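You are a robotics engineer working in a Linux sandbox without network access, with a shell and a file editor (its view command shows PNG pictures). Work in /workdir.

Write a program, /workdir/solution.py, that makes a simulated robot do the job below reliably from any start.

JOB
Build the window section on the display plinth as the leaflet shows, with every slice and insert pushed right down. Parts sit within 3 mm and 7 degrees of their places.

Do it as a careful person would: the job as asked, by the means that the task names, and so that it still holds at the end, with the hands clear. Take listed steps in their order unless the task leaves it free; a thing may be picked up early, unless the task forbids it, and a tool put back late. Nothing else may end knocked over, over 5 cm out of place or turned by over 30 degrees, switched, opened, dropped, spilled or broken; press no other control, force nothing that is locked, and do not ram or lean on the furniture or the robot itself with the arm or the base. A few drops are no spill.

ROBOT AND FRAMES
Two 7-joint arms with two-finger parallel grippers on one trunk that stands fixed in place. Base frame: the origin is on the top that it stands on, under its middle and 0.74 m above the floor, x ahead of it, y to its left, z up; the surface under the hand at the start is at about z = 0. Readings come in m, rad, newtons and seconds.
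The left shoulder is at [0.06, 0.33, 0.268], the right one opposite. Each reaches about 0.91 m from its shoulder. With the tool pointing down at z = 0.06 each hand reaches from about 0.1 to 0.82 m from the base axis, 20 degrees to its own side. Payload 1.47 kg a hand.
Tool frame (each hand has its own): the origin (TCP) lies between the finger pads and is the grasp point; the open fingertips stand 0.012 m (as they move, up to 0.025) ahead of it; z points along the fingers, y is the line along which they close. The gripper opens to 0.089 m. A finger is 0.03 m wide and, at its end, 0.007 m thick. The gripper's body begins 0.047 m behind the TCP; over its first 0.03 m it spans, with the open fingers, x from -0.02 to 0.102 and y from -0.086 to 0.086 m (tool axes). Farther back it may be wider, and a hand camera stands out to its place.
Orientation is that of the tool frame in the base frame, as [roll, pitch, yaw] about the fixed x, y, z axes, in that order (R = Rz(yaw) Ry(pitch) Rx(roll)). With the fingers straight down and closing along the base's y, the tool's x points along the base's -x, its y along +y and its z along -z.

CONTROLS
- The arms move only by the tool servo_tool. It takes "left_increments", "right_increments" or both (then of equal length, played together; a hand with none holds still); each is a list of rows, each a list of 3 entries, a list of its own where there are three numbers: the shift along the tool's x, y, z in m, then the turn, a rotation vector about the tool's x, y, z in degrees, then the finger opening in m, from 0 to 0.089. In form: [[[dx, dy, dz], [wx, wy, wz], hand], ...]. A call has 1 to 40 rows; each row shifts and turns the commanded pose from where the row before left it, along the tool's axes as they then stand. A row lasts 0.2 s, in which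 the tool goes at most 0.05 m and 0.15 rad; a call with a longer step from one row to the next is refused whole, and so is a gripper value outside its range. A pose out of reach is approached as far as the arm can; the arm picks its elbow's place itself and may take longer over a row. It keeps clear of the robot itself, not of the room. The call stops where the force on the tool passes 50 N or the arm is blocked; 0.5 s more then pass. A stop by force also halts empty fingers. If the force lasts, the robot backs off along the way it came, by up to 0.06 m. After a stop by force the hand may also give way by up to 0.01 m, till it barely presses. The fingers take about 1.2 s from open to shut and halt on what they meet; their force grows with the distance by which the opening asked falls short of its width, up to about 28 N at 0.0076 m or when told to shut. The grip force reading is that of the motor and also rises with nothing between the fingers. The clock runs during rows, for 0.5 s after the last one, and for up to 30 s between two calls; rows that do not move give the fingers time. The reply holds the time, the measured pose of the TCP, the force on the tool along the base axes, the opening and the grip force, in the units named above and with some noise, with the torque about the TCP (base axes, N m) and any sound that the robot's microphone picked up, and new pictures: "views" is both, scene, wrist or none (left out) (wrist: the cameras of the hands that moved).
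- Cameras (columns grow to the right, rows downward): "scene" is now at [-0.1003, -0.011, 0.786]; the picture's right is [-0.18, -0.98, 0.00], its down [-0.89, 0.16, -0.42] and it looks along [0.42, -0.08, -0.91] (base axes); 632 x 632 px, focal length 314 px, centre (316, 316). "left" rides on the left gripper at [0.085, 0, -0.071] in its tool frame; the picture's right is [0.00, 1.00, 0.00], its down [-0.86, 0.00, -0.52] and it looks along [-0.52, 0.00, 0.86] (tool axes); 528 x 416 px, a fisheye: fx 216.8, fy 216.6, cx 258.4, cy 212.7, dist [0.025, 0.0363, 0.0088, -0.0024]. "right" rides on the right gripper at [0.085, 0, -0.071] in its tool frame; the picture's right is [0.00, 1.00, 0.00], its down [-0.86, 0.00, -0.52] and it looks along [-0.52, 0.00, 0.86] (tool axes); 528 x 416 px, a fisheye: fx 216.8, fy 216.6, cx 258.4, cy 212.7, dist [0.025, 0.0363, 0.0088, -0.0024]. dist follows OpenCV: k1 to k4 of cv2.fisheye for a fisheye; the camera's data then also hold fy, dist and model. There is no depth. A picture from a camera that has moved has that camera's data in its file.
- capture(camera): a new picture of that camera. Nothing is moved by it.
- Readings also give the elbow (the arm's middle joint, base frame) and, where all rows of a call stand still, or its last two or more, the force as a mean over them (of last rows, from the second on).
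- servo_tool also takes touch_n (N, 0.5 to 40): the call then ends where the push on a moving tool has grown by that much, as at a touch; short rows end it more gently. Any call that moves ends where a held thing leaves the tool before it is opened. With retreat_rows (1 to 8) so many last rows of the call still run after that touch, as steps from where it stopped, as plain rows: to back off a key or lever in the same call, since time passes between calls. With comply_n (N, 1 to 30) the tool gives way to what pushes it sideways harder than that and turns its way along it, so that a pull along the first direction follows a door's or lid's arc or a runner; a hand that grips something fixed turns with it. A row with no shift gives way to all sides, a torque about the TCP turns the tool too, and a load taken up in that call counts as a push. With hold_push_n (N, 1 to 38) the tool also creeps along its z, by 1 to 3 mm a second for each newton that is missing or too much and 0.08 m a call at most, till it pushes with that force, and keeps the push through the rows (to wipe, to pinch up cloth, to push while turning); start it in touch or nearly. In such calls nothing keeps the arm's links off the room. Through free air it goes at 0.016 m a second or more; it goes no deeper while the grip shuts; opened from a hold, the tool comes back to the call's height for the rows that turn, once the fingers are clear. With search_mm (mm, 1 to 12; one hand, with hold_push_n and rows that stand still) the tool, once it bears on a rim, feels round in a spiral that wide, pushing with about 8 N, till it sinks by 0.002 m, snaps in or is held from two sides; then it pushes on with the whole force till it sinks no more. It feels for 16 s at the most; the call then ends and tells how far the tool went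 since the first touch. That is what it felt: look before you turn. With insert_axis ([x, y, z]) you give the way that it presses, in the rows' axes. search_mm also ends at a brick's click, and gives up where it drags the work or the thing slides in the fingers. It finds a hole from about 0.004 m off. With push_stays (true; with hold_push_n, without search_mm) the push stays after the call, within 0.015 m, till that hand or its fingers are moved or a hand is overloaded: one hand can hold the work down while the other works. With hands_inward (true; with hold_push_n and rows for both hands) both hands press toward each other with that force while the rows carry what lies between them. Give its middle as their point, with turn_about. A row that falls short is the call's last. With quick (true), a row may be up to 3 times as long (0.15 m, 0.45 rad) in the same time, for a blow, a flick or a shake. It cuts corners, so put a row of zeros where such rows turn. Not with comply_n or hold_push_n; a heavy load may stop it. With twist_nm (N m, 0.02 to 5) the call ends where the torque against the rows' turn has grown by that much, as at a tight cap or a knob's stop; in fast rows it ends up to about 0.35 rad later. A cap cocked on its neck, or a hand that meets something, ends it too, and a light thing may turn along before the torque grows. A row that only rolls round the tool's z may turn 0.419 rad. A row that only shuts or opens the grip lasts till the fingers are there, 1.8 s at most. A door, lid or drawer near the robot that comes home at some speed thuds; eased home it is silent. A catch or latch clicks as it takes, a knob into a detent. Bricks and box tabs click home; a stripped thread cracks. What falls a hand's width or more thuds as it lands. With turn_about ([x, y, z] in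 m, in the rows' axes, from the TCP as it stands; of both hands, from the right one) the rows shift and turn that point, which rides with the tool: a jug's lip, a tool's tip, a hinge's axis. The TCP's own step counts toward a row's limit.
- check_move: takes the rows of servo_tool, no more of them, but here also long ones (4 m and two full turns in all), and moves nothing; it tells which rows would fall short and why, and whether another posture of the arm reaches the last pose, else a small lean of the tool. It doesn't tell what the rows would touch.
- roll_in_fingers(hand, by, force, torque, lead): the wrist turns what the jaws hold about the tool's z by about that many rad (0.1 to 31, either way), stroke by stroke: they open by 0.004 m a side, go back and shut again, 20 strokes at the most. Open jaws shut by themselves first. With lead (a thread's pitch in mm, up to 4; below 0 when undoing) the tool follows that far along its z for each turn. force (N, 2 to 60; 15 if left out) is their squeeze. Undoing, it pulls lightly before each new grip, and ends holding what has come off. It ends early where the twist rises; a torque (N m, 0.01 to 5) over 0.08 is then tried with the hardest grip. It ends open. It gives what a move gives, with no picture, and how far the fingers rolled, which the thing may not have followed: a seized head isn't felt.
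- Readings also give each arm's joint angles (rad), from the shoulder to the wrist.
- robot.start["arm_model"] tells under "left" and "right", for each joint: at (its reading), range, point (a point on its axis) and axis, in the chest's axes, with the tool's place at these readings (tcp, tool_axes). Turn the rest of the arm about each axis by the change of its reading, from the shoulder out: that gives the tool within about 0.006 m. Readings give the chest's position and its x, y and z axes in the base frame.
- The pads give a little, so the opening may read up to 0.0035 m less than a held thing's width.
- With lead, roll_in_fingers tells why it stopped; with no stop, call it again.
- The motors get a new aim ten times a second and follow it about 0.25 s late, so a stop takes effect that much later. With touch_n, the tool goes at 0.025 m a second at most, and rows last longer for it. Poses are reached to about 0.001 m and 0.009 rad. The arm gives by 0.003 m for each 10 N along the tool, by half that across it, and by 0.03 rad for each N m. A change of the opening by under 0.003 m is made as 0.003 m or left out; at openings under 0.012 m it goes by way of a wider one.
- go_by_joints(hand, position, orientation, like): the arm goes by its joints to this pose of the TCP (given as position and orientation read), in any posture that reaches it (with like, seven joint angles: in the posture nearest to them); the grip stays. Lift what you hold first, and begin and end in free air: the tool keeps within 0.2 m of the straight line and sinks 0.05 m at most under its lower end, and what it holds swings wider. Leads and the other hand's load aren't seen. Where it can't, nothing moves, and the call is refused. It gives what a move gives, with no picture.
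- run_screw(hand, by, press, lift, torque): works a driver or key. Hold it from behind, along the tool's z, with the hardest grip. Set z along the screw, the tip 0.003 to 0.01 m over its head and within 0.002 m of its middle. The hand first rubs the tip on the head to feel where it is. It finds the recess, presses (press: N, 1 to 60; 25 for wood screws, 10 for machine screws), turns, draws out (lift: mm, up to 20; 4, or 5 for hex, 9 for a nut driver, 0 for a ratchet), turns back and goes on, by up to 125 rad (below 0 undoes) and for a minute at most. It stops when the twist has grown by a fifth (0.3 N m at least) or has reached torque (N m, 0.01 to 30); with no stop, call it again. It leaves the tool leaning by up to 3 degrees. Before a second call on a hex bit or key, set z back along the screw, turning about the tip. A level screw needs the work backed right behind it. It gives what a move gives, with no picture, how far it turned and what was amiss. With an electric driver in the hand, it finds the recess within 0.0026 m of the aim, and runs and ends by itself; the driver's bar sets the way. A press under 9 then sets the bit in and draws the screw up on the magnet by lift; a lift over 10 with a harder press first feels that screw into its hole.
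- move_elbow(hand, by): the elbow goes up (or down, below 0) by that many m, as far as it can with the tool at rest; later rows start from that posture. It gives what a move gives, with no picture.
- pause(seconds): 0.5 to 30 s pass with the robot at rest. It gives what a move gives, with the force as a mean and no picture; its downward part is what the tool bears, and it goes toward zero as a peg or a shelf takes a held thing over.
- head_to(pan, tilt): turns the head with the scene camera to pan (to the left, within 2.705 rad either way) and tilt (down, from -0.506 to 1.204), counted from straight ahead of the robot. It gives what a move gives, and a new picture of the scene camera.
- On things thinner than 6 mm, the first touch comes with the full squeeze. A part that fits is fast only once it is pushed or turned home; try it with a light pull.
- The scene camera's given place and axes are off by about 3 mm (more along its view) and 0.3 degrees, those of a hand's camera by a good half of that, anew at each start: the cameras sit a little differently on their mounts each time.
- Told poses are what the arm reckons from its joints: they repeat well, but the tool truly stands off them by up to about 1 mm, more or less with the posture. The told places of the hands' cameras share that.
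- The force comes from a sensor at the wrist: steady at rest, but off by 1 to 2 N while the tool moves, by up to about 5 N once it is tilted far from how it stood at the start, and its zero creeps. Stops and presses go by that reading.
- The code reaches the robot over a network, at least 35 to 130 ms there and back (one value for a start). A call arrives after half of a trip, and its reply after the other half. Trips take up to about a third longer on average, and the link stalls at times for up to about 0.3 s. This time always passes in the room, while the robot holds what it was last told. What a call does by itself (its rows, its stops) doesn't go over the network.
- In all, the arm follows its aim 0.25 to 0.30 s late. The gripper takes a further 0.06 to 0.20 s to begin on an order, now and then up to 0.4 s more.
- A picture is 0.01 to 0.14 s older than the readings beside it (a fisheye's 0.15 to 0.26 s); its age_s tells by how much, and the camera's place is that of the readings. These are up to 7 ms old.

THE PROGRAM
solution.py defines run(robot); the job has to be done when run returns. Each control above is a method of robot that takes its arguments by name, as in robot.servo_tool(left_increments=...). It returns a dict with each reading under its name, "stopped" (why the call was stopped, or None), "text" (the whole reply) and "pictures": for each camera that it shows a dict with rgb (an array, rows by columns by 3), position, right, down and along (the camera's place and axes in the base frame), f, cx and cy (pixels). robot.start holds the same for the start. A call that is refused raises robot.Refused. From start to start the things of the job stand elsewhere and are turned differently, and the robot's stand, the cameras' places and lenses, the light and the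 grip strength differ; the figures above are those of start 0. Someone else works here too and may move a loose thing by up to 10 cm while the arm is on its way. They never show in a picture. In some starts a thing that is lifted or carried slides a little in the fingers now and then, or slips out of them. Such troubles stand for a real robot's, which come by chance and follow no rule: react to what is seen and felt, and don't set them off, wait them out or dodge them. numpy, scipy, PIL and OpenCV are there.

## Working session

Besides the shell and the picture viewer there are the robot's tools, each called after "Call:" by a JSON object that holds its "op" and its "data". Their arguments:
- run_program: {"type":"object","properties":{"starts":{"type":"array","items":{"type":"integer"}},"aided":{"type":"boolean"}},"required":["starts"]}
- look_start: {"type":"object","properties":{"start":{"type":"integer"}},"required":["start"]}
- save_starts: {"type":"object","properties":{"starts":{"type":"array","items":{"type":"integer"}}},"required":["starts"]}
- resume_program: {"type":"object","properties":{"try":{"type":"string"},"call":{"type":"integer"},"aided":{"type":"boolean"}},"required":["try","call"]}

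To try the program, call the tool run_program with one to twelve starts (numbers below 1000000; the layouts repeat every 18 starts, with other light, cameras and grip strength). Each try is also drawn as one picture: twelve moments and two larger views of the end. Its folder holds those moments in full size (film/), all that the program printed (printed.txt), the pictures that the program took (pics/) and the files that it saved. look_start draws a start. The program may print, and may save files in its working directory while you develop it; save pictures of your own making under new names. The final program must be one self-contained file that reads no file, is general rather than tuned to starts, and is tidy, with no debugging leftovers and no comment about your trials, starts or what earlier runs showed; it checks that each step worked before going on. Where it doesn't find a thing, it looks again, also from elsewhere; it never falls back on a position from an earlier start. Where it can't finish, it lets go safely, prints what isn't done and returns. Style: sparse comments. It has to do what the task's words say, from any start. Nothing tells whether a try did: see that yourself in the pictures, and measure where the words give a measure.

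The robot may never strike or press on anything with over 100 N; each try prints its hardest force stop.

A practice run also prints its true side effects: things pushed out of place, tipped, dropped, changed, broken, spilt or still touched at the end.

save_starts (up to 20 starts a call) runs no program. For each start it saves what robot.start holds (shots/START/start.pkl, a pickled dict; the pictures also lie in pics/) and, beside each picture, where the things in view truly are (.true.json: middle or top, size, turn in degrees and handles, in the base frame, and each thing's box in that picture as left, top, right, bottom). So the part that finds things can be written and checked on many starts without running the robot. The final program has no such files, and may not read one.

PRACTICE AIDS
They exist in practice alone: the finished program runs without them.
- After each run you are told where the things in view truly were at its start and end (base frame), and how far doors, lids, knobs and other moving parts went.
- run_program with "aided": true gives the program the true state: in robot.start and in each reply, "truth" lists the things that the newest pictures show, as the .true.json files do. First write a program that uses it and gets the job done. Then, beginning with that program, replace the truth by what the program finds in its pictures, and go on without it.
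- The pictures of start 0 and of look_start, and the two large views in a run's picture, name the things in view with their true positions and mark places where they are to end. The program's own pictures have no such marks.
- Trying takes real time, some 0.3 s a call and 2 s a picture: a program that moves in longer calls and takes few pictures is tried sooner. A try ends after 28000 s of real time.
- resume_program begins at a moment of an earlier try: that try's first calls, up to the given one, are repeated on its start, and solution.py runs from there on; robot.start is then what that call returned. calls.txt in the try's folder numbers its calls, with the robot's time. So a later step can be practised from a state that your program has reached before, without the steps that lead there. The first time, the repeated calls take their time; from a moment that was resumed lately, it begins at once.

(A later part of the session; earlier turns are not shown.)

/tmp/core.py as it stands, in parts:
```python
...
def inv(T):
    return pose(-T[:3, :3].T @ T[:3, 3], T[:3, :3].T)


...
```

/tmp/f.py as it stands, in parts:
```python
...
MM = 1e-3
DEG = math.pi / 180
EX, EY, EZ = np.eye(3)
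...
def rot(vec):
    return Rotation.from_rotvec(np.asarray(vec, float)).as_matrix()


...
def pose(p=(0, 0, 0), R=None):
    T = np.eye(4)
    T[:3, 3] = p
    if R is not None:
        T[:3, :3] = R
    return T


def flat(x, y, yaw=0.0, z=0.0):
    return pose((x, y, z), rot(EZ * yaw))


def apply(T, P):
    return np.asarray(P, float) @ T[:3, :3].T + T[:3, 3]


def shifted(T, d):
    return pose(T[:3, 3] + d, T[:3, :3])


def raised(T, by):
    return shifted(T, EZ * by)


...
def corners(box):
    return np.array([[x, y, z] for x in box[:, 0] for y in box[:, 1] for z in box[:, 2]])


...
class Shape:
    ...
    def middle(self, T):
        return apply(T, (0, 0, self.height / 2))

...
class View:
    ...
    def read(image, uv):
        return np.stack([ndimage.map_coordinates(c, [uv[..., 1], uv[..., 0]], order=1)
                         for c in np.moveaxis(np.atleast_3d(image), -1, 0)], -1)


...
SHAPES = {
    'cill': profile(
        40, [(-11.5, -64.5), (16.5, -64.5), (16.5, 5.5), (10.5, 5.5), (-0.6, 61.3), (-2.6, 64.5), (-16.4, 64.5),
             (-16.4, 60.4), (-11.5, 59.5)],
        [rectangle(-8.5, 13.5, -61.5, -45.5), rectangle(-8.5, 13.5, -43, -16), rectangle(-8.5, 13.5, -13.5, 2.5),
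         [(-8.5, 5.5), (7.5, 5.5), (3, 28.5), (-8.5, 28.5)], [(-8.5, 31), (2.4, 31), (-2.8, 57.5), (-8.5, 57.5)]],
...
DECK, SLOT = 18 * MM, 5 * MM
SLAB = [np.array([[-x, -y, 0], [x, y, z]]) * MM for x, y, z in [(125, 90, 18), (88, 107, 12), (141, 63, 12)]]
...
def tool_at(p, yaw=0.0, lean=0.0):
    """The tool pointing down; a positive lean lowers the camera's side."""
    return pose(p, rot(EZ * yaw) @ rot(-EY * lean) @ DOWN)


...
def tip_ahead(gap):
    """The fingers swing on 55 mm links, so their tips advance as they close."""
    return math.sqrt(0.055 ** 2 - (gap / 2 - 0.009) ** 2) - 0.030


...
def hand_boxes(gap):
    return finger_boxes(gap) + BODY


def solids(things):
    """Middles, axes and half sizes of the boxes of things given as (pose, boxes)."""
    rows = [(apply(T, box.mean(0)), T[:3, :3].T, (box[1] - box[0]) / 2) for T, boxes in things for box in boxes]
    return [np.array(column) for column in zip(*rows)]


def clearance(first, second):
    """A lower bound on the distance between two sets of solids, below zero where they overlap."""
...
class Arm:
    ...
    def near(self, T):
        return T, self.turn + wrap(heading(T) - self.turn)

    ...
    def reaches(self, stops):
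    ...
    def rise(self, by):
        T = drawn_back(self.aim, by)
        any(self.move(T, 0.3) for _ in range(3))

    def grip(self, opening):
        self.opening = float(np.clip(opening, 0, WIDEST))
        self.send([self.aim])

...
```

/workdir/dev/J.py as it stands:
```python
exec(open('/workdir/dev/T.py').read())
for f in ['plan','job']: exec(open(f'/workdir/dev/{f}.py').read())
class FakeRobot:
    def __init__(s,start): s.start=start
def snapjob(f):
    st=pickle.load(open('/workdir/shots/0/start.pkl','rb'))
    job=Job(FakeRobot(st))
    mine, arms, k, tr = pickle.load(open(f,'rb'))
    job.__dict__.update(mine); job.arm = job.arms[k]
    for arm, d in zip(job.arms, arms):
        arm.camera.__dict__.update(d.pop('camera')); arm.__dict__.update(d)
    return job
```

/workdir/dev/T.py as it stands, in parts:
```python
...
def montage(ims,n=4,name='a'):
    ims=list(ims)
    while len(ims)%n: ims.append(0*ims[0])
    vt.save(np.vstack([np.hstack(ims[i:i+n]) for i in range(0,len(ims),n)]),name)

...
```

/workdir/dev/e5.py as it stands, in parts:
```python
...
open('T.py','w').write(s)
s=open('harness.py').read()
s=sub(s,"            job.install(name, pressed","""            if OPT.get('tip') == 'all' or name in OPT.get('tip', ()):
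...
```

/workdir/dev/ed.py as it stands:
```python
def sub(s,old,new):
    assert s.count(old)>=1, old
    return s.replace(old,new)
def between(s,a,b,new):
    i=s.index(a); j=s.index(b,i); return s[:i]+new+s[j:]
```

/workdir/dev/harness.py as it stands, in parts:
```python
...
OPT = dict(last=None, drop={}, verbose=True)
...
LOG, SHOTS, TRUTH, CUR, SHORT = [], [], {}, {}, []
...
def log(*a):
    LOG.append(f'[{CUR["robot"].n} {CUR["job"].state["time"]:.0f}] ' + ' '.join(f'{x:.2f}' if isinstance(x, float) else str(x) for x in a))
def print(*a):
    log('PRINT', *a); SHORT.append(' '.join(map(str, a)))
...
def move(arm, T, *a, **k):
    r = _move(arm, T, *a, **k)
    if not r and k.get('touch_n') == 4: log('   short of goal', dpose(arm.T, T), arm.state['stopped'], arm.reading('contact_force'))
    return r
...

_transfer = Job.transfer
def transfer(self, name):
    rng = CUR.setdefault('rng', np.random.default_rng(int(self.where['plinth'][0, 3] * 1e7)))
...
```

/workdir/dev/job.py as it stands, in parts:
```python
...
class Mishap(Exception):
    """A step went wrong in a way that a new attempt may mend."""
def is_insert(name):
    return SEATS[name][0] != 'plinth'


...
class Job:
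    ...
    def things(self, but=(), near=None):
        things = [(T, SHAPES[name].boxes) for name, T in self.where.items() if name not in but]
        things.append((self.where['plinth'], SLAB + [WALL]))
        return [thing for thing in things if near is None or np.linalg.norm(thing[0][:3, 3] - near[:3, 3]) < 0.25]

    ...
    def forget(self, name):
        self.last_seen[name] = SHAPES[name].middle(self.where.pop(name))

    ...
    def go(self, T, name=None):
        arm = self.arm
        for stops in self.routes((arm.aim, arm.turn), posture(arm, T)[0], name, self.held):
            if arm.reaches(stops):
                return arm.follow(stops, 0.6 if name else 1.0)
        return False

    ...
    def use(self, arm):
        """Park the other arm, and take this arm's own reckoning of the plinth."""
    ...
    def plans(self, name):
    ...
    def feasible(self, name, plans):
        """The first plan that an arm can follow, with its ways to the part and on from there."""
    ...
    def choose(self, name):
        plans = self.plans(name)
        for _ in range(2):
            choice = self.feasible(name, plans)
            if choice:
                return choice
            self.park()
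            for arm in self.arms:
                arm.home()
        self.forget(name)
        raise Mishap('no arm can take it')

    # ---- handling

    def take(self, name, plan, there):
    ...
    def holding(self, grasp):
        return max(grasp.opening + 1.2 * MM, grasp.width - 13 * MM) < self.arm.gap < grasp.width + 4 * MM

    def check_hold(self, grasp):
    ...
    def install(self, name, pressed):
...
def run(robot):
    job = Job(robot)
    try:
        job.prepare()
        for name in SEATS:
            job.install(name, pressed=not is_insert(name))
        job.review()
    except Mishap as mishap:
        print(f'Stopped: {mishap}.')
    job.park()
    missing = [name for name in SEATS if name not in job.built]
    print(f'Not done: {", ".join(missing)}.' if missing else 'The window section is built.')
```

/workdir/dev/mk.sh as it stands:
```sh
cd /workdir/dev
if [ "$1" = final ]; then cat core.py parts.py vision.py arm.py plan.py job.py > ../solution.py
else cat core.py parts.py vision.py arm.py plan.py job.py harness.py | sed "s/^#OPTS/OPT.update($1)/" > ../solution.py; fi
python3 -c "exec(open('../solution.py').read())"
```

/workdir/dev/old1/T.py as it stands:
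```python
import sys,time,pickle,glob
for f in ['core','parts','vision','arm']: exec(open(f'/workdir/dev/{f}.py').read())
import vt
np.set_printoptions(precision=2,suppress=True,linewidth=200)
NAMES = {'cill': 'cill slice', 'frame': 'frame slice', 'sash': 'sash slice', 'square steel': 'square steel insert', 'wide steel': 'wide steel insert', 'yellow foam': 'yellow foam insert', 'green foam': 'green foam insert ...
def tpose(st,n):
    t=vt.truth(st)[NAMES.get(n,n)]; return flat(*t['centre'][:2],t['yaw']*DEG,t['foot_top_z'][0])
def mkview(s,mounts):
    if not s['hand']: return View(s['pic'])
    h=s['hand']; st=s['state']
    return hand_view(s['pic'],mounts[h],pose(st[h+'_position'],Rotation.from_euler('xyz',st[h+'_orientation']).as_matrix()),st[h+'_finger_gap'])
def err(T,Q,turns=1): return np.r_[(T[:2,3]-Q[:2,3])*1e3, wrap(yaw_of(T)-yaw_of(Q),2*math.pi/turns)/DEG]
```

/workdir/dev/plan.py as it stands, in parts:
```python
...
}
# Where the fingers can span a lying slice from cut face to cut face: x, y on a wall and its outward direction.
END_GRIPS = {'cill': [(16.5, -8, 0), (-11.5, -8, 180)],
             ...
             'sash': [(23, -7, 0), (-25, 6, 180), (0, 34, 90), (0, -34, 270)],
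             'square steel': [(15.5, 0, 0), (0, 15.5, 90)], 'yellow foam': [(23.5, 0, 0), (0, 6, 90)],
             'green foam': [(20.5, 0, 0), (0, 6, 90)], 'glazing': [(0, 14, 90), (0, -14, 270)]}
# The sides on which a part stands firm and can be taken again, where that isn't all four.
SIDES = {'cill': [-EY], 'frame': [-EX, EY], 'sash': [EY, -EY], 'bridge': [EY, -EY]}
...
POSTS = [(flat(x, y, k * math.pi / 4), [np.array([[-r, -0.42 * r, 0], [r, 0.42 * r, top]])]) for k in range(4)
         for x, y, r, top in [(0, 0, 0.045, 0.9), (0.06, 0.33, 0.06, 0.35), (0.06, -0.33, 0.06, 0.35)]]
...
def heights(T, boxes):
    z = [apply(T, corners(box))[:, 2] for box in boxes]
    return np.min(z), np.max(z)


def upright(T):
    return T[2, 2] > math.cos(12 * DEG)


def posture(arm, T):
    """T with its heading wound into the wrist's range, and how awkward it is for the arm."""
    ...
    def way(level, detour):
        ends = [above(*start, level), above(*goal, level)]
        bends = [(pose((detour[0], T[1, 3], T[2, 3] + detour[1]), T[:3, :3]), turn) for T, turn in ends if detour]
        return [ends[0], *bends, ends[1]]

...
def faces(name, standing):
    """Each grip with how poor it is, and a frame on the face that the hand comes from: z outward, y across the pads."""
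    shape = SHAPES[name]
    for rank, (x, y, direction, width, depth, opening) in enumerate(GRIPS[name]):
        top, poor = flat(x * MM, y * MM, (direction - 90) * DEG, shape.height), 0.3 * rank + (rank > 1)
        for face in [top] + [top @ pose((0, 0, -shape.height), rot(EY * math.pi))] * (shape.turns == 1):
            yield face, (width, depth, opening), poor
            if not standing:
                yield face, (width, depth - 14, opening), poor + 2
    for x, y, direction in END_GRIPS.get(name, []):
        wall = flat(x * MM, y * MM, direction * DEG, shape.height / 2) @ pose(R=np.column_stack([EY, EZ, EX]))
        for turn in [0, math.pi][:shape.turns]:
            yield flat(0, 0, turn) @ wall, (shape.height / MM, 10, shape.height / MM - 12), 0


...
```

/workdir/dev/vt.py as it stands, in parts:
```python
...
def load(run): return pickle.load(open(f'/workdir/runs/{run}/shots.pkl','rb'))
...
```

```bash
cd /workdir/dev; cat > t48.py <<'EOF'
exec(open('J.py').read())
ims=[]
for n in sys.argv[1].split(','):
  for f,name,T in pickle.load(open(f'/tmp/bad_{n}.pkl','rb'))[:8]:
    job=snapjob(f); job.where[name]=T; c=SHAPES[name].middle(T)
    im=np.full((300,300,3),255,np.uint8)
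    def draw(Tb,boxes,col,w=1):
        for box in boxes:
            P=(apply(Tb,corners(box))-c)[:,:2]/MM
            cv2.polylines(im,[cv2.convexHull(np.c_[150-P[:,1],150-P[:,0]].round().astype(np.int32))],True,col,w)
    draw(job.where['plinth'],SLAB,(180,180,180))
    for k,Tb in job.where.items(): draw(Tb,SHAPES[k].boxes,(255,0,0) if k==name else (0,0,0),1+(k==name))
    for Tb,b in POSTS: draw(Tb,b,(0,0,255))
    cv2.putText(im,f'{name} z{c[2]/MM:.0f} {f.split("/")[2][-2:]}',(4,14),0,0.45,(0,120,0)); im[-1]=0; im[:,-1]=0
    ims.append(im)
montage(ims,6)
EOF
python3 t48.py yellowfoam,bridge,bead
```

```text
(no output)
```

View /workdir/v/a.png

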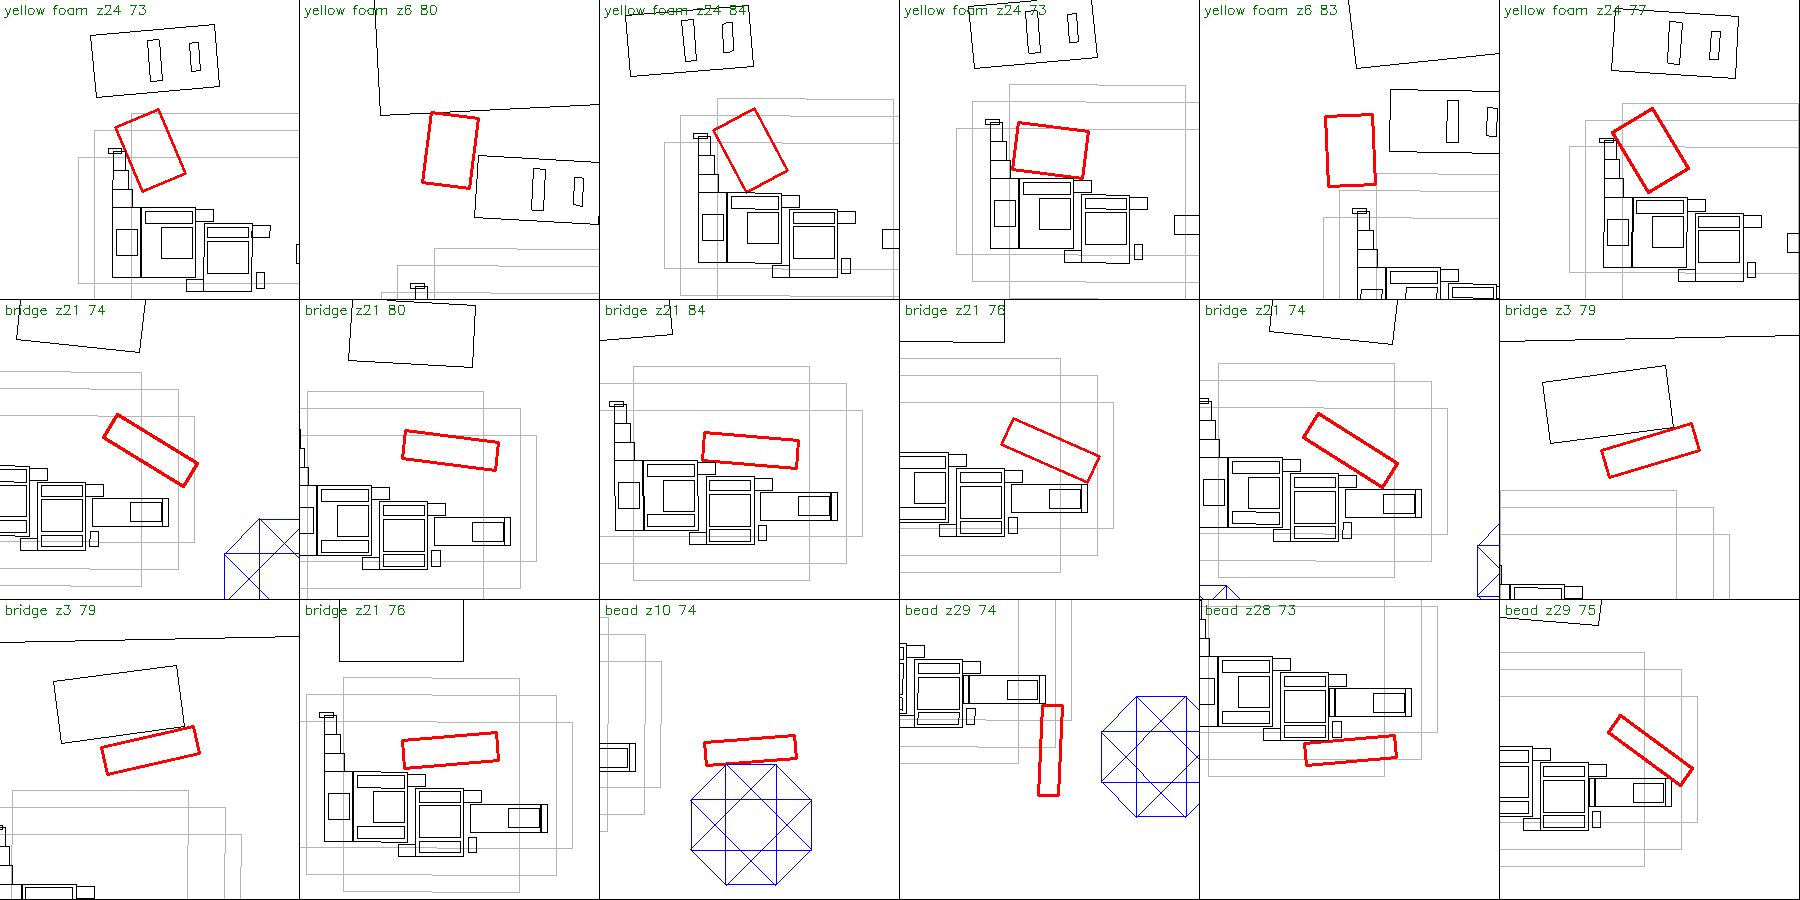

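```bash
cd /workdir/dev; cat > /tmp/e.py <<'EOF'
import sys; sys.path.insert(0,'/workdir/dev')
from ed import *
s=open('job.py').read()
s=sub(s,"""        for _ in range(2):
            choice = self.feasible(name, plans)
""","""        for _ in range(2) if plans else ():
            choice = self.feasible(name, plans)
""")
s=sub(s,"""        self.forget(name)
        raise Mishap('no arm can take it')

    # ---- handling
""","""        if not upright(self.where[name]):
            self.drag(name)
        self.forget(name)
        raise Mishap('no arm can take it')

    def drags(self, name):
        \"\"\"The ways to slide a lying part toward open ground with the shut fingertips on its top.\"\"\"
        shape, T = SHAPES[name], self.where[name]
        low, high = heights(T, shape.boxes)
        walls = solids([(P, [box]) for P, boxes in self.things([name]) + POSTS for box in boxes
                        if heights(P, [box])[1] > low + 4 * MM])

        def gaps(P, boxes, step):
            return np.array([clearance(solids([(shifted(P, step * k / 4), boxes)]), walls) for k in range(5)])

        for step in [rot(EZ * yaw * DEG) @ EX * 0.035 for yaw in range(0, 360, 20)]:
            part = gaps(T, shape.boxes, step)
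            if part.min() < min(part[0], 0) - 1 * MM or part[-1] < part[0] + 3 * MM:
                continue
            for along, yaw in itertools.product((0.5, 0.3, 0.7, 0.12, 0.88), range(0, 360, 20)):
                tool = tool_at(np.r_[apply(T, EZ * shape.height * along)[:2], high + tip_ahead(0)], yaw * DEG)
                strain, arm = min(((posture(arm, tool)[1], arm) for arm in self.arms), key=lambda pair: pair[0])
                if strain < 5 and gaps(raised(tool, -2 * MM), hand_boxes(0), step).min() > 1.5 * MM:
                    yield strain + 5 * abs(along - 0.5) - 100 * part[-1], arm, tool, step

    # ---- handling

    def drag(self, name):
        for _, arm, tool, step in sorted(self.drags(name), key=lambda way: way[0])[:30]:
            self.use(arm)
            if self.go(raised(tool, 0.1)) and arm.reaches([arm.near(tool), arm.near(shifted(tool, step))]):
                arm.grip(0)
                if arm.move(raised(tool, 6 * MM), 0.3, touch_n=4):
                    arm.move(raised(tool, -0.02), 0.1, touch_n=3)
                if arm.T[2, 3] < tool[2, 3] + 6 * MM:
                    arm.move(shifted(arm.aim, step), 0.1, hold_push_n=5)
                return arm.rise(0.1)
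""")
open('job.py','w').write(s)
s=open('harness.py').read()
s=sub(s,"_transfer = Job.transfer\n","""def lay(job, name, x, y, direction, lean=22):
    plan, there, onward = job.choose(name); arm = plan.arm
    origin = job.take(name, plan, there)
    arm.move(raised(arm.aim, 0.1), 0.4)
    P = job.where['plinth']; d = rot(EZ * direction * DEG) @ P[:3, 0]
    yaw = math.atan2(d[1], d[0]) - (0 if name == 'bridge' else math.pi / 2)
    ends = [pose(apply(P, (x * MM, y * MM, DECK + 0.006)), rot(np.cross(EZ, d) * lean * DEG) @ rot(EZ * (yaw + k * math.pi))) @ inv(job.held) for k in (0, 1)]
    T = min(ends, key=lambda T: posture(arm, T)[1])
    log('lay', job.go(raised(T, 0.1), name), arm.move(T, 0.2, touch_n=5))
    arm.grip(plan.grasp.wide + 0.02); job.held = None; job.last_seen[name] = arm.T[:3, 3]
    arm.rise(0.1)
_drag = Job.drag
def drag(self, name):
    log('DRAG', name, SHAPES[name].middle(self.where[name]) / MM); _drag(self, name); SHORT.append('dragged ' + name)
Job.drag = drag

_transfer = Job.transfer
""")
s=sub(s,"            job.install(name, pressed=not is_insert(name))\n","""            if name in OPT.get('lay', {}):
                lay(job, name, *OPT['lay'][name])
            job.install(name, pressed=not is_insert(name))
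""")
open('harness.py','w').write(s)
EOF
python3 /tmp/e.py
cat > t49.py <<'EOF'
exec(open('J.py').read())
for n in sys.argv[1].split(','):
  for f,name,T in pickle.load(open(f'/tmp/bad_{n}.pkl','rb')):
    job=snapjob(f); job.balked=[]; job.where[name]=T; out=[]
    for k in range(3):
        t0=time.time(); W=sorted(job.drags(name),key=lambda w:w[0]); dt=time.time()-t0
        if not W: out.append('none'); break
        job.where[name]=shifted(job.where[name],W[0][3]); P=job.plans(name); out.append((len(W),round(dt),(W[0][3][:2]/MM).round().tolist(),len(P)))
        if P: break
    print(name,f.split('/')[2][-2:],out,flush=True)
EOF
(timeout 570 python3 t49.py yellowfoam,bead > /tmp/o1 &  timeout 570 python3 t49.py bridge > /tmp/o2; wait); cat /tmp/o1 /tmp/o2
```

```text
yellow foam 73 [(133, 1, [6.0, -34.0], 156)]
yellow foam 80 [(82, 1, [-27.0, 22.0], 1283)]
yellow foam 84 [(205, 1, [27.0, -22.0], 810)]
yellow foam 73 [(90, 1, [27.0, -22.0], 256)]
yellow foam 83 [(210, 2, [18.0, 30.0], 1266)]
yellow foam 77 [(252, 1, [18.0, -30.0], 256)]
bead 74 ['none']
bead 74 [(5, 3, [-35.0, 0.0], 0), (10, 0, [-33.0, 12.0], 0), (99, 1, [-27.0, 22.0], 32)]
bead 73 [(22, 2, [-35.0, 0.0], 334)]
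bead 75 [(112, 2, [27.0, -22.0], 530)]
bridge 74 [(237, 2, [27.0, -22.0], 184)]
bridge 80 [(314, 2, [35.0, 0.0], 284)]
bridge 84 [(32, 2, [35.0, 0.0], 0), (166, 1, [27.0, -22.0], 284)]
bridge 76 [(50, 2, [35.0, 0.0], 104)]
bridge 74 [(39, 2, [33.0, -12.0], 149)]
bridge 79 [(150, 0, [-6.0, -34.0], 134)]
bridge 79 [(70, 0, [-6.0, -34.0], 133)]
bridge 76 [(111, 2, [35.0, 0.0], 152)]
bridge 82 [(7, 2, [33.0, -12.0], 48)]
```

```bash
cd /workdir/dev; sh mk.sh "lay={'yellow foam':(-70,41,0),'bridge':(2,30,0),'bead':(5,-84,0)}"; ls ../runs/046_start84/snap* ../runs/046_start80/snap* ../runs/046_start81/snap_gr* | xargs -n1 basename | tr '\n' ' '
```

```text
snap_bead_488_711.9.pkl snap_bridge_459_671.3.pkl snap_cill_61_85.5.pkl snap_frame_84_144.8.pkl snap_glazing_432_630.0.pkl snap_greenfoam_360_530.8.pkl snap_sash_114_184.9.pkl snap_squaresteel_141_228.3.pkl snap_widesteel_200_310.8.pkl snap_yellowfoam_285_426.8.pkl snap_greenfoam_334_491.0.pkl snap_bead_522_786.5.pkl snap_bridge_493_746.2.pkl snap_cill_61_89.2.pkl snap_frame_87_150.3.pkl snap_glazing_463_702.5.pkl snap_greenfoam_390_605.5.pkl snap_sash_121_196.3.pkl snap_squaresteel_152_245.8.pkl snap_widesteel_236_378.2.pkl snap_yellowfoam_317_509.0.pkl 
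```

Call:
{"op": "resume_program", "data": {"try": "046_start84", "call": 317, "aided": true}}

```text
start 84: the program ran to its end; ended at 1042 s after 298 calls; force stops 0; side effects: cut foam0 is still touched; picture: runs/047_start84/film.png
truly, at the start (base frame, m): cill slice middle [0.216, 0.218, 0.02], turned -137.0 degrees; frame slice middle [0.212, -0.324, 0.025], turned 98.0 degrees; sash slice middle [0.197, 0.378, 0.03], turned 1.0 degrees; bead slice middle [0.308, -0.42, 0.045], turned -103.0 degrees; glazing slice middle [0.389, -0.314, 0.038], turned -2.0 degrees; square steel insert middle [0.379, -0.5, 0.037], turned -51.0 degrees; wide steel insert middle [0.432, 0.44, 0.042], turned 178.0 degrees; yellow foam insert middle [0.421, 0.109, 0.04], turned 5.0 degrees; green foam insert middle [0.425, 0.067, 0.045], turned 5.0 degrees; blue glazing bridge middle [0.428, 0.027, 0.052], turned -85.0 degrees; leaflet middle [0.594, 0.046, 0.133], turned -87.0 degrees; insert holder middle [0.425, 0.067, 0.011], turned -85.0 degrees; display plinth middle [0.26, -0.05, 0.016], turned -90.0 degrees
truly, at the end (base frame, m): cill slice middle [0.268, 0.045, 0.038], turned -90.0 degrees; frame slice middle [0.239, -0.009, 0.043], turned -90.0 degrees; sash slice middle [0.224, -0.06, 0.048], turned -90.0 degrees; bead slice middle [0.308, -0.42, 0.045], turned -103.0 degrees; glazing slice middle [0.389, -0.314, 0.038], turned -2.0 degrees; square steel insert middle [0.239, -0.007, 0.055], turned 0.0 degrees; wide steel insert middle [0.224, -0.059, 0.06], turned 90.0 degrees; yellow foam insert middle [0.301, -0.021, 0.133], turned -1.0 degrees; green foam insert middle [0.425, 0.067, 0.045], turned 5.0 degrees; blue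 glazing bridge middle [0.428, 0.027, 0.052], turned -85.0 degrees; display plinth middle [0.26, -0.05, 0.016], turned -90.0 degrees; insert holder middle [0.425, 0.067, 0.011], turned -85.0 degrees; leaflet middle [0.594, 0.046, 0.133], turned -87.0 degrees
yellow foam: the fingers missed it; yellow foam: it slipped out of the fingers; yellow foam: it slipped out of the fingers; yellow foam: it slipped out of the fingers; yellow foam: it slipped out of the fingers; yellow foam: it slipped out of the fingers; yellow foam: it slipped out of the fingers; Stopped: the yellow foam could not be fitted | built 5 real 613
```

```bash
cd /workdir/runs; cut -c1-190 047_start84/log.txt | grep -v locate | head -50
```

```text
[319 509] --- yellow foam left cost 0.6 w 0.012 lean -0->0 yaw 185->90 short 26 final True up 1
[326 522]   match take yellow foam 2 q 0.70 moved [-0.1  1.5  0.   0.8  0.1  0.2] err [ 1.4 -0.9 -0. ] yaw 0.2 tilt 0/0
[334 536] lay True True
[348 559]   search yellow foam q 0.75 err [ 1.  -0.3 -0.4] yaw -0.7 tilt 89/90
[360 586]   match find yellow foam 8 q 0.73 moved  err [ 1.2 -0.2 -0. ] yaw -0.8 tilt 91/90
[362 586] --- yellow foam left cost 14.3 w 0.07 lean -0->0 yaw 179->180 short 0 final False up 0
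[369 604]   match take yellow foam 2 q 0.70 moved [ 0.8 -0.   0.   0.  -0.5 -0.4] err [ 0.6 -0.2  0. ] yaw -0.4 tilt 89/90
[373 609]    not holding 59.20 70.00
[375 612] PRINT yellow foam: the fingers missed it
[387 630]   search yellow foam q 0.75 err [ 1.5 -1.1 -0.2] yaw -0.6 tilt 91/90
[399 657]   match find yellow foam 8 q 0.76 moved  err [ 1.5 -1.1  0.2] yaw -0.8 tilt 90/90
[401 657] --- yellow foam left cost 14.3 w 0.07 lean -0->0 yaw 179->180 short 0 final False up 0
[408 675]   match take yellow foam 2 q 0.72 moved [-0.5  0.  -0.5  0.1  0.3 -0.5] err [ 1.1 -0.6  0.1] yaw -0.5 tilt 90/90
[414 682]    not holding 59.20 70.00
[415 684]    not holding 59.20 70.00
[415 684] PRINT yellow foam: it slipped out of the fingers
[427 702]   search yellow foam q 0.78 err [ 1.  -0.7 -0.4] yaw 0.3 tilt 91/90
[439 729]   match find yellow foam 8 q 0.75 moved  err [ 1.2 -0.8  0.1] yaw 0.1 tilt 90/90
[441 729] --- yellow foam left cost 14.3 w 0.07 lean -0->0 yaw 179->180 short 0 final False up 0
[448 746]   match take yellow foam 2 q 0.63 moved [-0.5  0.  -0.2 -0.4  0.1 -0.2] err [ 0.7 -0.6  0.4] yaw 0.2 tilt 89/90
[455 754]    not holding 59.20 70.00
[456 756]    not holding 59.20 70.00
[456 756] PRINT yellow foam: it slipped out of the fingers
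[468 774]   search yellow foam q 0.79 err [ 0.9 -0.1 -0.5] yaw 0.2 tilt 91/90
[480 800]   match find yellow foam 8 q 0.76 moved  err [ 0.9 -0.4  0.1] yaw -0.3 tilt 89/90
[482 800] --- yellow foam left cost 14.3 w 0.07 lean -0->0 yaw 179->180 short 0 final False up 0
[489 817]   match take yellow foam 2 q 0.72 moved [-0.7  0.  -0.3  0.1  0.5 -0.4] err [ 0.5 -0.  -0. ] yaw 0.2 tilt 90/90
[494 823]    not holding 59.20 70.00
[495 825]    not holding 59.20 70.00
[495 825] PRINT yellow foam: it slipped out of the fingers
[507 843]   search yellow foam q 0.79 err [ 0.8 -0.8 -0.5] yaw 0.2 tilt 89/90
[519 869]   match find yellow foam 8 q 0.75 moved  err [ 0.9 -0.8  0.1] yaw -0.0 tilt 90/90
[521 869] --- yellow foam left cost 14.3 w 0.07 lean -0->0 yaw 179->180 short 0 final False up 0
[528 888]   match take yellow foam 2 q 0.71 moved [-0.7 -0.  -0.   0.3  0.3 -0.6] err [ 0.4 -0.7 -0.1] yaw 0.3 tilt 90/90
[533 894]    not holding 59.20 70.00
[534 896]    not holding 59.20 70.00
[534 896] PRINT yellow foam: it slipped out of the fingers
[546 914]   search yellow foam q 0.75 err [ 1.1 -1.1 -0.5] yaw 0.1 tilt 92/90
[558 940]   match find yellow foam 8 q 0.74 moved  err [ 1.  -1.2  0.1] yaw -0.0 tilt 90/90
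[560 940] --- yellow foam left cost 14.3 w 0.07 lean 0->0 yaw 179->180 short 0 final False up 0
[567 959]   match take yellow foam 2 q 0.71 moved [-0.4 -0.  -0.5 -0.1  0.2 -0.2] err [ 0.8 -0.7  0.2] yaw 0.2 tilt 90/90
[574 967]    not holding 59.20 70.00
[575 968]    not holding 59.20 70.00
[575 968] PRINT yellow foam: it slipped out of the fingers
[587 987]   search yellow foam q 0.77 err [ 0.8 -1.2 -0.3] yaw -0.1 tilt 89/90
[599 1014]   match find yellow foam 8 q 0.75 moved  err [ 1.  -1.3  0.1] yaw -0.3 tilt 90/90
[601 1014] --- yellow foam left cost 14.3 w 0.07 lean -0->0 yaw 179->180 short 0 final False up 0
[608 1032]   match take yellow foam 2 q 0.70 moved [-0.5  0.  -0.5 -0.4  0.3 -0.2] err [ 0.7 -0.8  0.3] yaw 0.0 tilt 89/90
[614 1040]    not holding 59.20 70.00
[615 1042]    not holding 59.20 70.00
```

View /workdir/runs/047_start84/film.png

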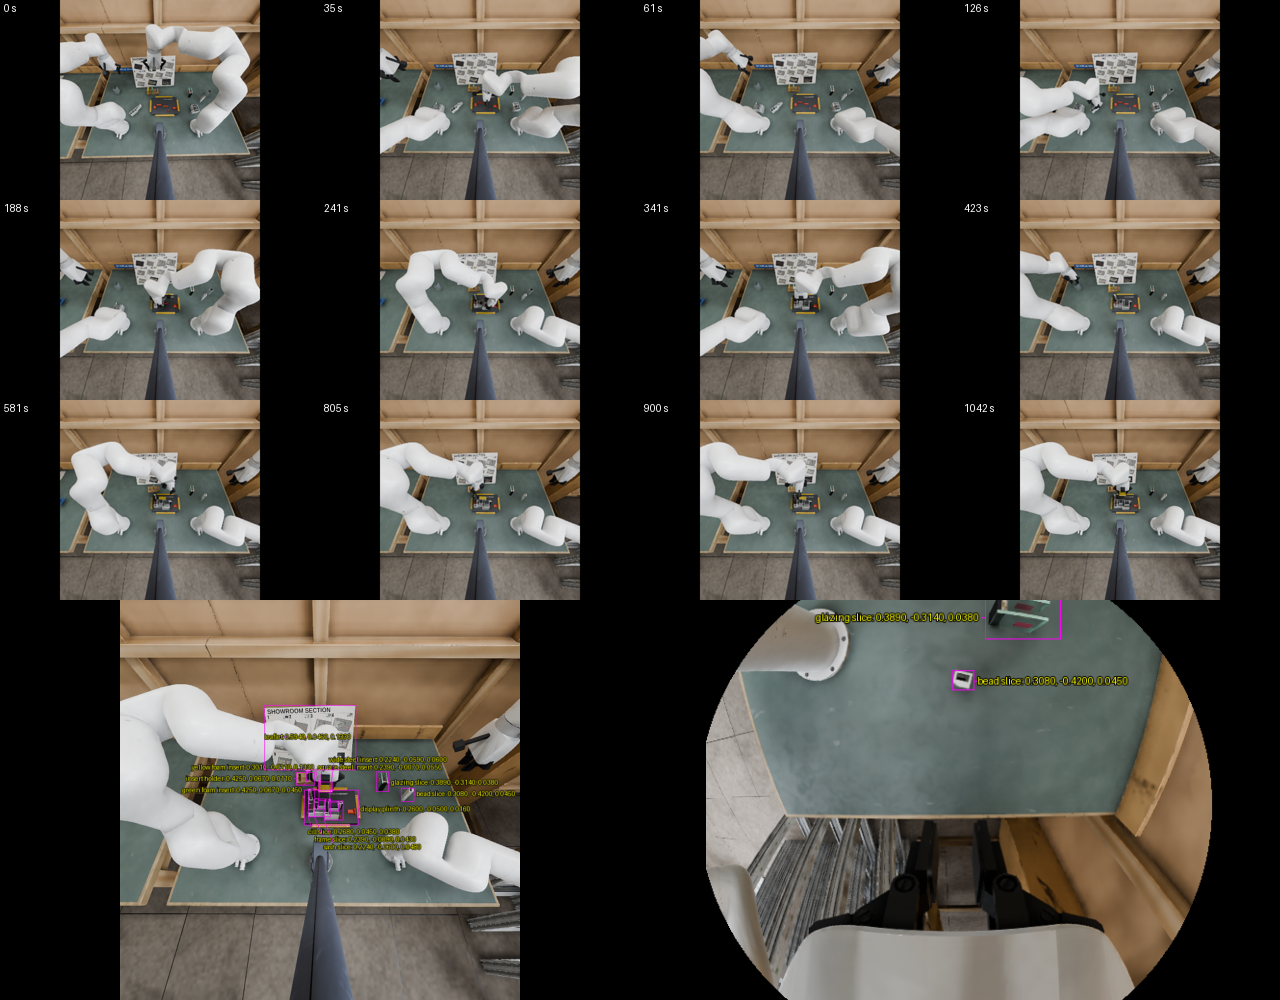

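```bash
cd /workdir/dev; cat > /tmp/e.py <<'EOF'
import sys; sys.path.insert(0,'/workdir/dev')
from ed import *
s=open('plan.py').read()
s=between(s,"             'square steel': [(15.5, 0, 0)","# The sides on which","""             'yellow foam': [(23.5, 0, 0), (0, 6, 90)], 'green foam': [(20.5, 0, 0), (0, 6, 90)]}
""")
s=sub(s,"span a lying slice from","span a lying part from")
s=sub(s,"""        for turn in [0, math.pi][:shape.turns]:
            yield flat(0, 0, turn) @ wall, (shape.height / MM, 10, shape.height / MM - 12), 0
""","""        span = shape.height / MM
        for turn in [0, math.pi][:shape.turns]:
            yield flat(0, 0, turn) @ wall, (span, 10, 0.7 * span if 'foam' in name else span - 8), 0
""")
open('plan.py','w').write(s)
s=open('job.py').read()
s=sub(s,"""        return max(grasp.opening + 1.2 * MM, grasp.width - 13 * MM) < self.arm.gap < grasp.width + 4 * MM
""","""        return grasp.opening + 1.2 * MM < self.arm.gap < grasp.width + 4 * MM
""")
open('job.py','w').write(s)
EOF
grep -h "track .* foam" ../runs/0[34]*/log.txt | awk '{print $4,$NF}' | sort | uniq -c | sort -k2,2 -k3,3n | awk '{printf "%s:%s(%s) ",$2,$3,$1}'; echo; grep -h "not holding" ../runs/0[34]*/log.txt | awk '{print $5,$6}' | sort | uniq -c
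```

```text
green:6.60(4) green:6.70(11) green:6.90(4) green:7.00(5) green:7.10(12) green:7.20(16) green:7.30(9) green:29.70(4) green:34.30(3) green:34.80(1) yellow:7.00(7) yellow:7.20(6) yellow:7.30(1) yellow:7.40(1) yellow:7.50(15) yellow:7.60(23) yellow:7.70(19) yellow:7.80(4) yellow:34.80(4) 
      1 0.00 11.50
      2 0.00 31.00
      1 0.00 5.00
      1 11.10 20.00
      1 11.20 20.00
      1 11.50 20.00
     13 59.20 70.00
```

```bash
cd /workdir/dev; python3 - <<'EOF'
s=open('/tmp/e.py').read()
s=s.replace("0.7 * span if 'foam' in name else span - 8","span - (20 if 'foam' in name else 8)").replace("        return grasp.opening + 1.2 * MM < self.arm.gap < grasp.width + 4 * MM","        return max(grasp.opening + 1.2 * MM, grasp.width - 18 * MM) < self.arm.gap < grasp.width + 4 * MM")
exec(s)
EOF
sh mk.sh "lay={'yellow foam':(-70,41,0),'bridge':(2,30,0),'bead':(5,-84,0)}"
```

```text
(no output)
```

Call:
{"op": "resume_program", "data": {"try": "046_start84", "call": 317, "aided": true}}

```text
start 84: the program ran to its end; ended at 1448 s after 553 calls; force stops 0; side effects: none; picture: runs/048_start84/film.png
truly, at the start (base frame, m): cill slice middle [0.216, 0.218, 0.02], turned -137.0 degrees; frame slice middle [0.212, -0.324, 0.025], turned 98.0 degrees; sash slice middle [0.197, 0.378, 0.03], turned 1.0 degrees; bead slice middle [0.308, -0.42, 0.045], turned -103.0 degrees; glazing slice middle [0.389, -0.314, 0.038], turned -2.0 degrees; square steel insert middle [0.379, -0.5, 0.037], turned -51.0 degrees; wide steel insert middle [0.432, 0.44, 0.042], turned 178.0 degrees; yellow foam insert middle [0.421, 0.109, 0.04], turned 5.0 degrees; green foam insert middle [0.425, 0.067, 0.045], turned 5.0 degrees; blue glazing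 bridge middle [0.428, 0.027, 0.052], turned -85.0 degrees; leaflet middle [0.594, 0.046, 0.133], turned -87.0 degrees; insert holder middle [0.425, 0.067, 0.011], turned -85.0 degrees; display plinth middle [0.26, -0.05, 0.016], turned -90.0 degrees
truly, at the end (base frame, m): cill slice middle [0.268, 0.045, 0.038], turned -90.0 degrees; frame slice middle [0.239, -0.01, 0.043], turned -89.0 degrees; sash slice middle [0.223, -0.059, 0.048], turned -91.0 degrees; bead slice middle [0.201, -0.094, 0.063], turned -90.0 degrees; glazing slice middle [0.228, -0.123, 0.056], turned -90.0 degrees; square steel insert middle [0.239, -0.007, 0.055], turned 1.0 degrees; wide steel insert middle [0.224, -0.058, 0.06], turned 89.0 degrees; yellow foam insert middle [0.214, 0.0, 0.053], turned -89.0 degrees; green foam insert middle [0.199, -0.058, 0.058], turned -91.0 degrees; blue glazing bridge middle [0.226, -0.086, 0.065], turned -90.0 degrees
dragged bridge; bridge: no arm can take it; bead: it did not stay where it was put | built 10 real 1131
```

Call:
{"op": "resume_program", "data": {"try": "046_start81", "call": 334, "aided": true}}

```text
start 81: the program ran to its end; ended at 1387 s after 545 calls; force stops 0; side effects: none; picture: runs/049_start81/film.png
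truly, at the start (base frame, m): cill slice middle [0.442, 0.223, 0.02], turned -63.0 degrees; frame slice middle [0.339, -0.285, 0.025], turned 129.0 degrees; sash slice middle [0.232, 0.272, 0.03], turned 162.0 degrees; bead slice middle [0.283, -0.37, 0.045], turned -52.0 degrees; glazing slice middle [0.51, -0.254, 0.038], turned -45.0 degrees; square steel insert middle [0.46, -0.369, 0.037], turned 95.0 degrees; wide steel insert middle [0.575, 0.232, 0.042], turned -100.0 degrees; yellow foam insert middle [0.515, 0.022, 0.04], turned 0.0 degrees; green foam insert middle [0.515, -0.02, 0.045], turned 0.0 degrees; blue glazing bridge middle [0.515, -0.06, 0.052], turned -90.0 degrees; display plinth middle [0.36, -0.05, 0.016], turned -90.0 degrees; insert holder middle [0.515, -0.02, 0.011], turned -90.0 degrees; leaflet middle [0.684, -0.109, 0.133], turned -97.0 degrees
truly, at the end (base frame, m): cill slice middle [0.368, 0.046, 0.038], turned -90.0 degrees; frame slice middle [0.339, -0.009, 0.043], turned -89.0 degrees; sash slice middle [0.324, -0.058, 0.048], turned -91.0 degrees; bead slice middle [0.301, -0.093, 0.063], turned -90.0 degrees; glazing slice middle [0.327, -0.124, 0.056], turned -90.0 degrees; square steel insert middle [0.339, -0.007, 0.055], turned 91.0 degrees; wide steel insert middle [0.325, -0.058, 0.06], turned -90.0 degrees; yellow foam insert middle [0.314, 0.001, 0.053], turned -89.0 degrees; green foam insert middle [0.299, -0.057, 0.058], turned 90.0 degrees; blue glazing bridge middle [0.326, -0.085, 0.065], turned 90.0 degrees
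green foam: the carry was cut short; glazing: the lift was cut short; dragged bridge; bridge: no arm can take it; dragged bridge; bridge: no arm can take it | built 10 real 1021
```

```bash
cd /workdir/runs; for r in 048_start84 049_start81; do echo $r; grep -E -e "---|PRINT|DRAG|lay|search|match find|inspect|stop|sound|short of|no go|not hold" $r/log.txt | cut -c1-170 | grep -v "inspect.*foam"; done
```

```text
048_start84
[319 509] --- yellow foam left cost 0.6 w 0.012 lean -0->0 yaw 185->90 short 26 final True up 1
[334 536] lay True True
[348 558]   search yellow foam q 0.76 err [ 1.4 -1.4 -0.4] yaw -0.5 tilt 89/90
[360 585]   match find yellow foam 8 q 0.69 moved  err [ 1.4 -1.1  0.1] yaw -0.4 tilt 89/90
[362 585] --- yellow foam left cost 14.3 w 0.07 lean 0->0 yaw 180->180 short 0 final False up 0
[393 631] --- yellow foam left cost 7.2 w 0.047 lean -45->45 yaw 90->90 short 0 final False up 1
[422 684] --- yellow foam left cost 0.3 w 0.012 lean -0->-0 yaw 181->90 short 26 final True up 1
[492 779] --- green foam left cost 0.7 w 0.0115 lean -0->0 yaw 186->90 short 25 final True up 1
[566 882] --- glazing right cost 0.3 w 0.028 lean 0->0 yaw -182->-270 short 0 final True up 1
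[593 920]   match inspect glazing 1 q 0.72 moved [ 0.7 -0.1  0.1  0.9 -0.3  0.1] err [ 1.2  0.7 -0.1] yaw 0.2 tilt 0/0
[595 920] --- bridge right cost 0.1 w 0.005 lean -1->-0 yaw -178->-180 short 8 final True up 1
[610 946] lay True True
[624 969]   search bridge q 0.74 err [ 2.1  0.5 -1.5] yaw 2.5 tilt 90/90
[636 991]   match find bridge 8 q 0.73 moved  err [ 1.6  0.8 -1. ] yaw 0.7 tilt 90/90
[636 991] DRAG bridge [291.6 -91.2  20. ]
[646 1016] PRINT bridge: no arm can take it
[658 1035]   search bridge q 0.67 err [ 1.5 -0.9 -1.2] yaw 62.4 tilt 90/90
[670 1073]   match find bridge 8 q 0.61 moved  err [ 1.5 -0.4 -0.8] yaw -88.6 tilt 91/90
[674 1080] --- bridge right cost 6.2 w 0.028 lean -44->45 yaw -90->-90 short 20 final True up 1
[699 1120]   match inspect bridge 1 q 0.59 moved [  0.6  -0.3 -20.6   0.3  -0.7   0.3] err [1.6 0.9 0.2] yaw 0.5 tilt 1/0
[702 1125]   match inspect bridge 2 q 0.75 moved [  1.1  -0.5 -21.1   0.2  -0.4  -0.2] err [ 1.4  0.1 -0.3] yaw -0.1 tilt 1/0
[704 1125] --- bead right cost 0.1 w 0.02 lean -0->0 yaw -194->-180 short 11 final True up 1
[715 1150] lay True True
[729 1173]   search bead q 0.78 err [-1.9  1.3 -1.2] yaw -179.9 tilt 90/90
[741 1219]   match find bead 8 q 0.79 moved  err [-1.8  1.6 -0.9] yaw 179.9 tilt 90/90
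[743 1219] --- bead right cost 15.4 w 0.02 lean -0->-0 yaw -91->-90 short 0 final False up 0
[772 1276]   match inspect bead 1 q 0.64 moved [-1.6 -0.   1.1  0.   0.8  0. ] err [ 2.  -1.1  0.2] yaw 179.2 tilt 90/90
[775 1281]   match inspect bead 2 q 0.44 moved [-1.6 -0.   1.   0.   0.8  0. ] err [ 2.  -1.   0.2] yaw 179.2 tilt 90/90
[775 1281] PRINT bead: it did not stay where it was put
[787 1300]   search bead q 0.75 err [ 2.5 -0.1 -0.7] yaw 0.2 tilt 90/90
[799 1330]   match find bead 8 q 0.84 moved  err [ 2.3 -0.2 -0.3] yaw 0.1 tilt 90/90
[801 1330] --- bead right cost 7.0 w 0.02 lean -45->45 yaw -90->-135 short 0 final False up 1
[827 1381]   match inspect bead 1 q 0.86 moved [-0.   0.4  0.   0.  -0.  -1.2] err [1.2 0.3 0. ] yaw -0.2 tilt 0/0
[830 1386]   match inspect bead 2 q 0.73 moved [ 0.1  0.2 -0.   0.   0.  -1. ] err [ 1.2  0.1 -0. ] yaw 0.0 tilt 0/0
[832 1386] --- bead right cost 0.2 w 0.02 lean -0->0 yaw -136->-180 short 11 final True up 1
[856 1424]   match inspect bead 1 q 0.91 moved [ -0.   -0.6 -12.1   0.3   0.6   0.4] err [1.2 1.5 0. ] yaw 0.2 tilt 1/0
049_start81
[338 496] --- green foam right cost 0.7 w 0.0115 lean 1->0 yaw -179->-90 short 25 final True up 1
[353 517]    stop: stopped in row 8 (right hand): the held thing left the tool; the comma z 214.30
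[354 520]    not holding 0.00 11.50
[354 520] PRINT green foam: the carry was cut short
[366 540]   search green foam q 0.75 err [0.  1.5 0.7] yaw 0.4 tilt 141/40
[378 564]   match find green foam 8 q 0.78 moved  err [0.  1.5 0.5] yaw 0.3 tilt 141/40
[380 564] --- green foam right cost 3.6 w 0.041 lean 9->-30 yaw -213->-225 short 0 final False up 1
[412 614] --- green foam right cost 0.3 w 0.0115 lean -0->-0 yaw -135->-90 short 25 final True up 1
[481 703] --- glazing right cost 0.1 w 0.028 lean 0->0 yaw -46->-90 short 0 final True up 1
[488 714]    stop: stopped in row 6 (right hand): the held thing left the tool; the comma z 161.30
[489 718]    not holding 24.00 28.00
[489 718] PRINT glazing: the lift was cut short
[501 735]   search glazing q 0.65 err [ 1.   1.3 -0.1] yaw 0.6 tilt 90/90
[513 785]   match find glazing 8 q 0.62 moved  err [ 0.6  1.5 -0.5] yaw 0.6 tilt 90/90
[515 785] --- glazing right cost 14.8 w 0.07 lean 0->0 yaw -5->-45 short 0 final False up 0
[541 824]   match inspect glazing 1 q 0.58 moved [ 0.9 -0.  -0.6  0.   0.1 -0. ] err [0.9 1.7 0. ] yaw -0.1 tilt 90/90
[544 828]   match inspect glazing 2 q 0.62 moved [ 1.  -0.  -0.8  0.   0.  -0. ] err [0.7 1.9 0. ] yaw -0.0 tilt 90/90
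[546 828] --- glazing right cost 6.9 w 0.07 lean -45->45 yaw -45->-45 short 0 final False up 1
[573 874]   match inspect glazing 1 q 0.59 moved [-0.5  1.2  0.   0.  -0.  -1. ] err [ 0.2  1.5 -0.5] yaw -0.0 tilt 0/0
[576 879]   match inspect glazing 2 q 0.59 moved [-0.6  1.7 -0.1  0.   0.  -0.7] err [ 0.7  1.2 -0.6] yaw 0.3 tilt 0/0
[578 879] --- glazing right cost 0.0 w 0.028 lean -0->0 yaw -136->-90 short 0 final True up 1
[605 917]   match inspect glazing 1 q 0.81 moved [-0.  -0.1 -0.1 -0.1 -0.1 -0.2] err [-0.2  1.6 -0.1] yaw 0.3 tilt 0/0
[607 917] --- bridge right cost 0.1 w 0.005 lean 0->-0 yaw -179->-180 short 8 final True up 1
[623 944] lay True True
[637 967]   search bridge q 0.77 err [-0.2  1.9 -1.5] yaw 71.1 tilt 89/90
[649 989]   match find bridge 8 q 0.74 moved  err [-0.3  1.8 -1.2] yaw 57.0 tilt 89/90
[649 989] DRAG bridge [389.7 -89.2  19.8]
[659 1016] PRINT bridge: no arm can take it
[671 1035]   search bridge q 0.75 err [ 0.8  1.  -2.1] yaw 22.8 tilt 89/90
[686 1060]   match find bridge 8 q 0.48 moved  err [ 0.1  1.3 -1.5] yaw 11.2 tilt 90/90
[686 1060] DRAG bridge [424.1 -89.7  19.5]
[696 1083] PRINT bridge: no arm can take it
[708 1102]   search bridge q 0.66 err [-0.3  1.1  0.9] yaw 49.2 tilt 93/90
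[720 1124]   match find bridge 8 q 0.57 moved  err [-0.1  1.2 -0.6] yaw 0.3 tilt 90/90
[722 1124] --- bridge right cost 5.6 w 0.028 lean 45->-45 yaw -269->-90 short 0 final True up 1
[751 1178]   match inspect bridge 1 q 0.59 moved [-0.5 -0.5  1.3 -0.2 -1.5  0.4] err [-0.2  3.2 10.5] yaw 0.7 tilt 1/0
[754 1184]   match inspect bridge 2 q 0.45 moved [ 0.   0.5 -1.3 -0.1 -0.3 -0.1] err [0.7 1.8 8. ] yaw 0.2 tilt 0/0
[769 1202]   match inspect bridge 1 q 0.82 moved [-0.9  0.1 -0.  -0.1 -0.6 -0.3] err [0.3 1.3 0.1] yaw -0.0 tilt 1/1
[772 1206]   match inspect bridge 2 q 0.74 moved [-0.9 -0.2 -0.2  0.1 -0.7 -0.2] err [-0.1  1.3 -0.1] yaw 0.1 tilt 1/1
[774 1206] --- bead right cost 0.1 w 0.02 lean -0->-0 yaw -142->-180 short 11 final True up 1
[784 1226] lay True True
[798 1249]   search bead q 0.68 err [-0.4  1.7 -0. ] yaw 0.2 tilt 90/90
[810 1276]   match find bead 8 q 0.69 moved  err [-0.7  1.8  0.2] yaw 0.3 tilt 90/90
[812 1276] --- bead right cost 9.8 w 0.02 lean -60->30 yaw -90->-90 short 0 final False up 1
[837 1324]   match inspect bead 1 q 0.89 moved [ 0.8  0.5  0.  -0.   0.   0.1] err [-0.2  1.5  0. ] yaw 0.1 tilt 0/0
[840 1329]   match inspect bead 2 q 0.74 moved [ 1.  -0.2 -0.1 -0.   0.   0.8] err [-0.   0.8 -0.1] yaw 0.8 tilt 0/0
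[842 1329] --- bead right cost 0.2 w 0.02 lean 0->0 yaw -89->-180 short 11 final True up 1
[865 1364]   match inspect bead 1 q 0.89 moved [  0.6   1.  -10.9   0.3   0.2   0.5] err [0.4 1.6 0.1] yaw 0.6 tilt 1/0
```

```bash
cd /workdir/dev; mkdir -p old6; cp core.py parts.py vision.py arm.py plan.py job.py harness.py old6/; sh mk.sh ""
```

```text
(no output)
```

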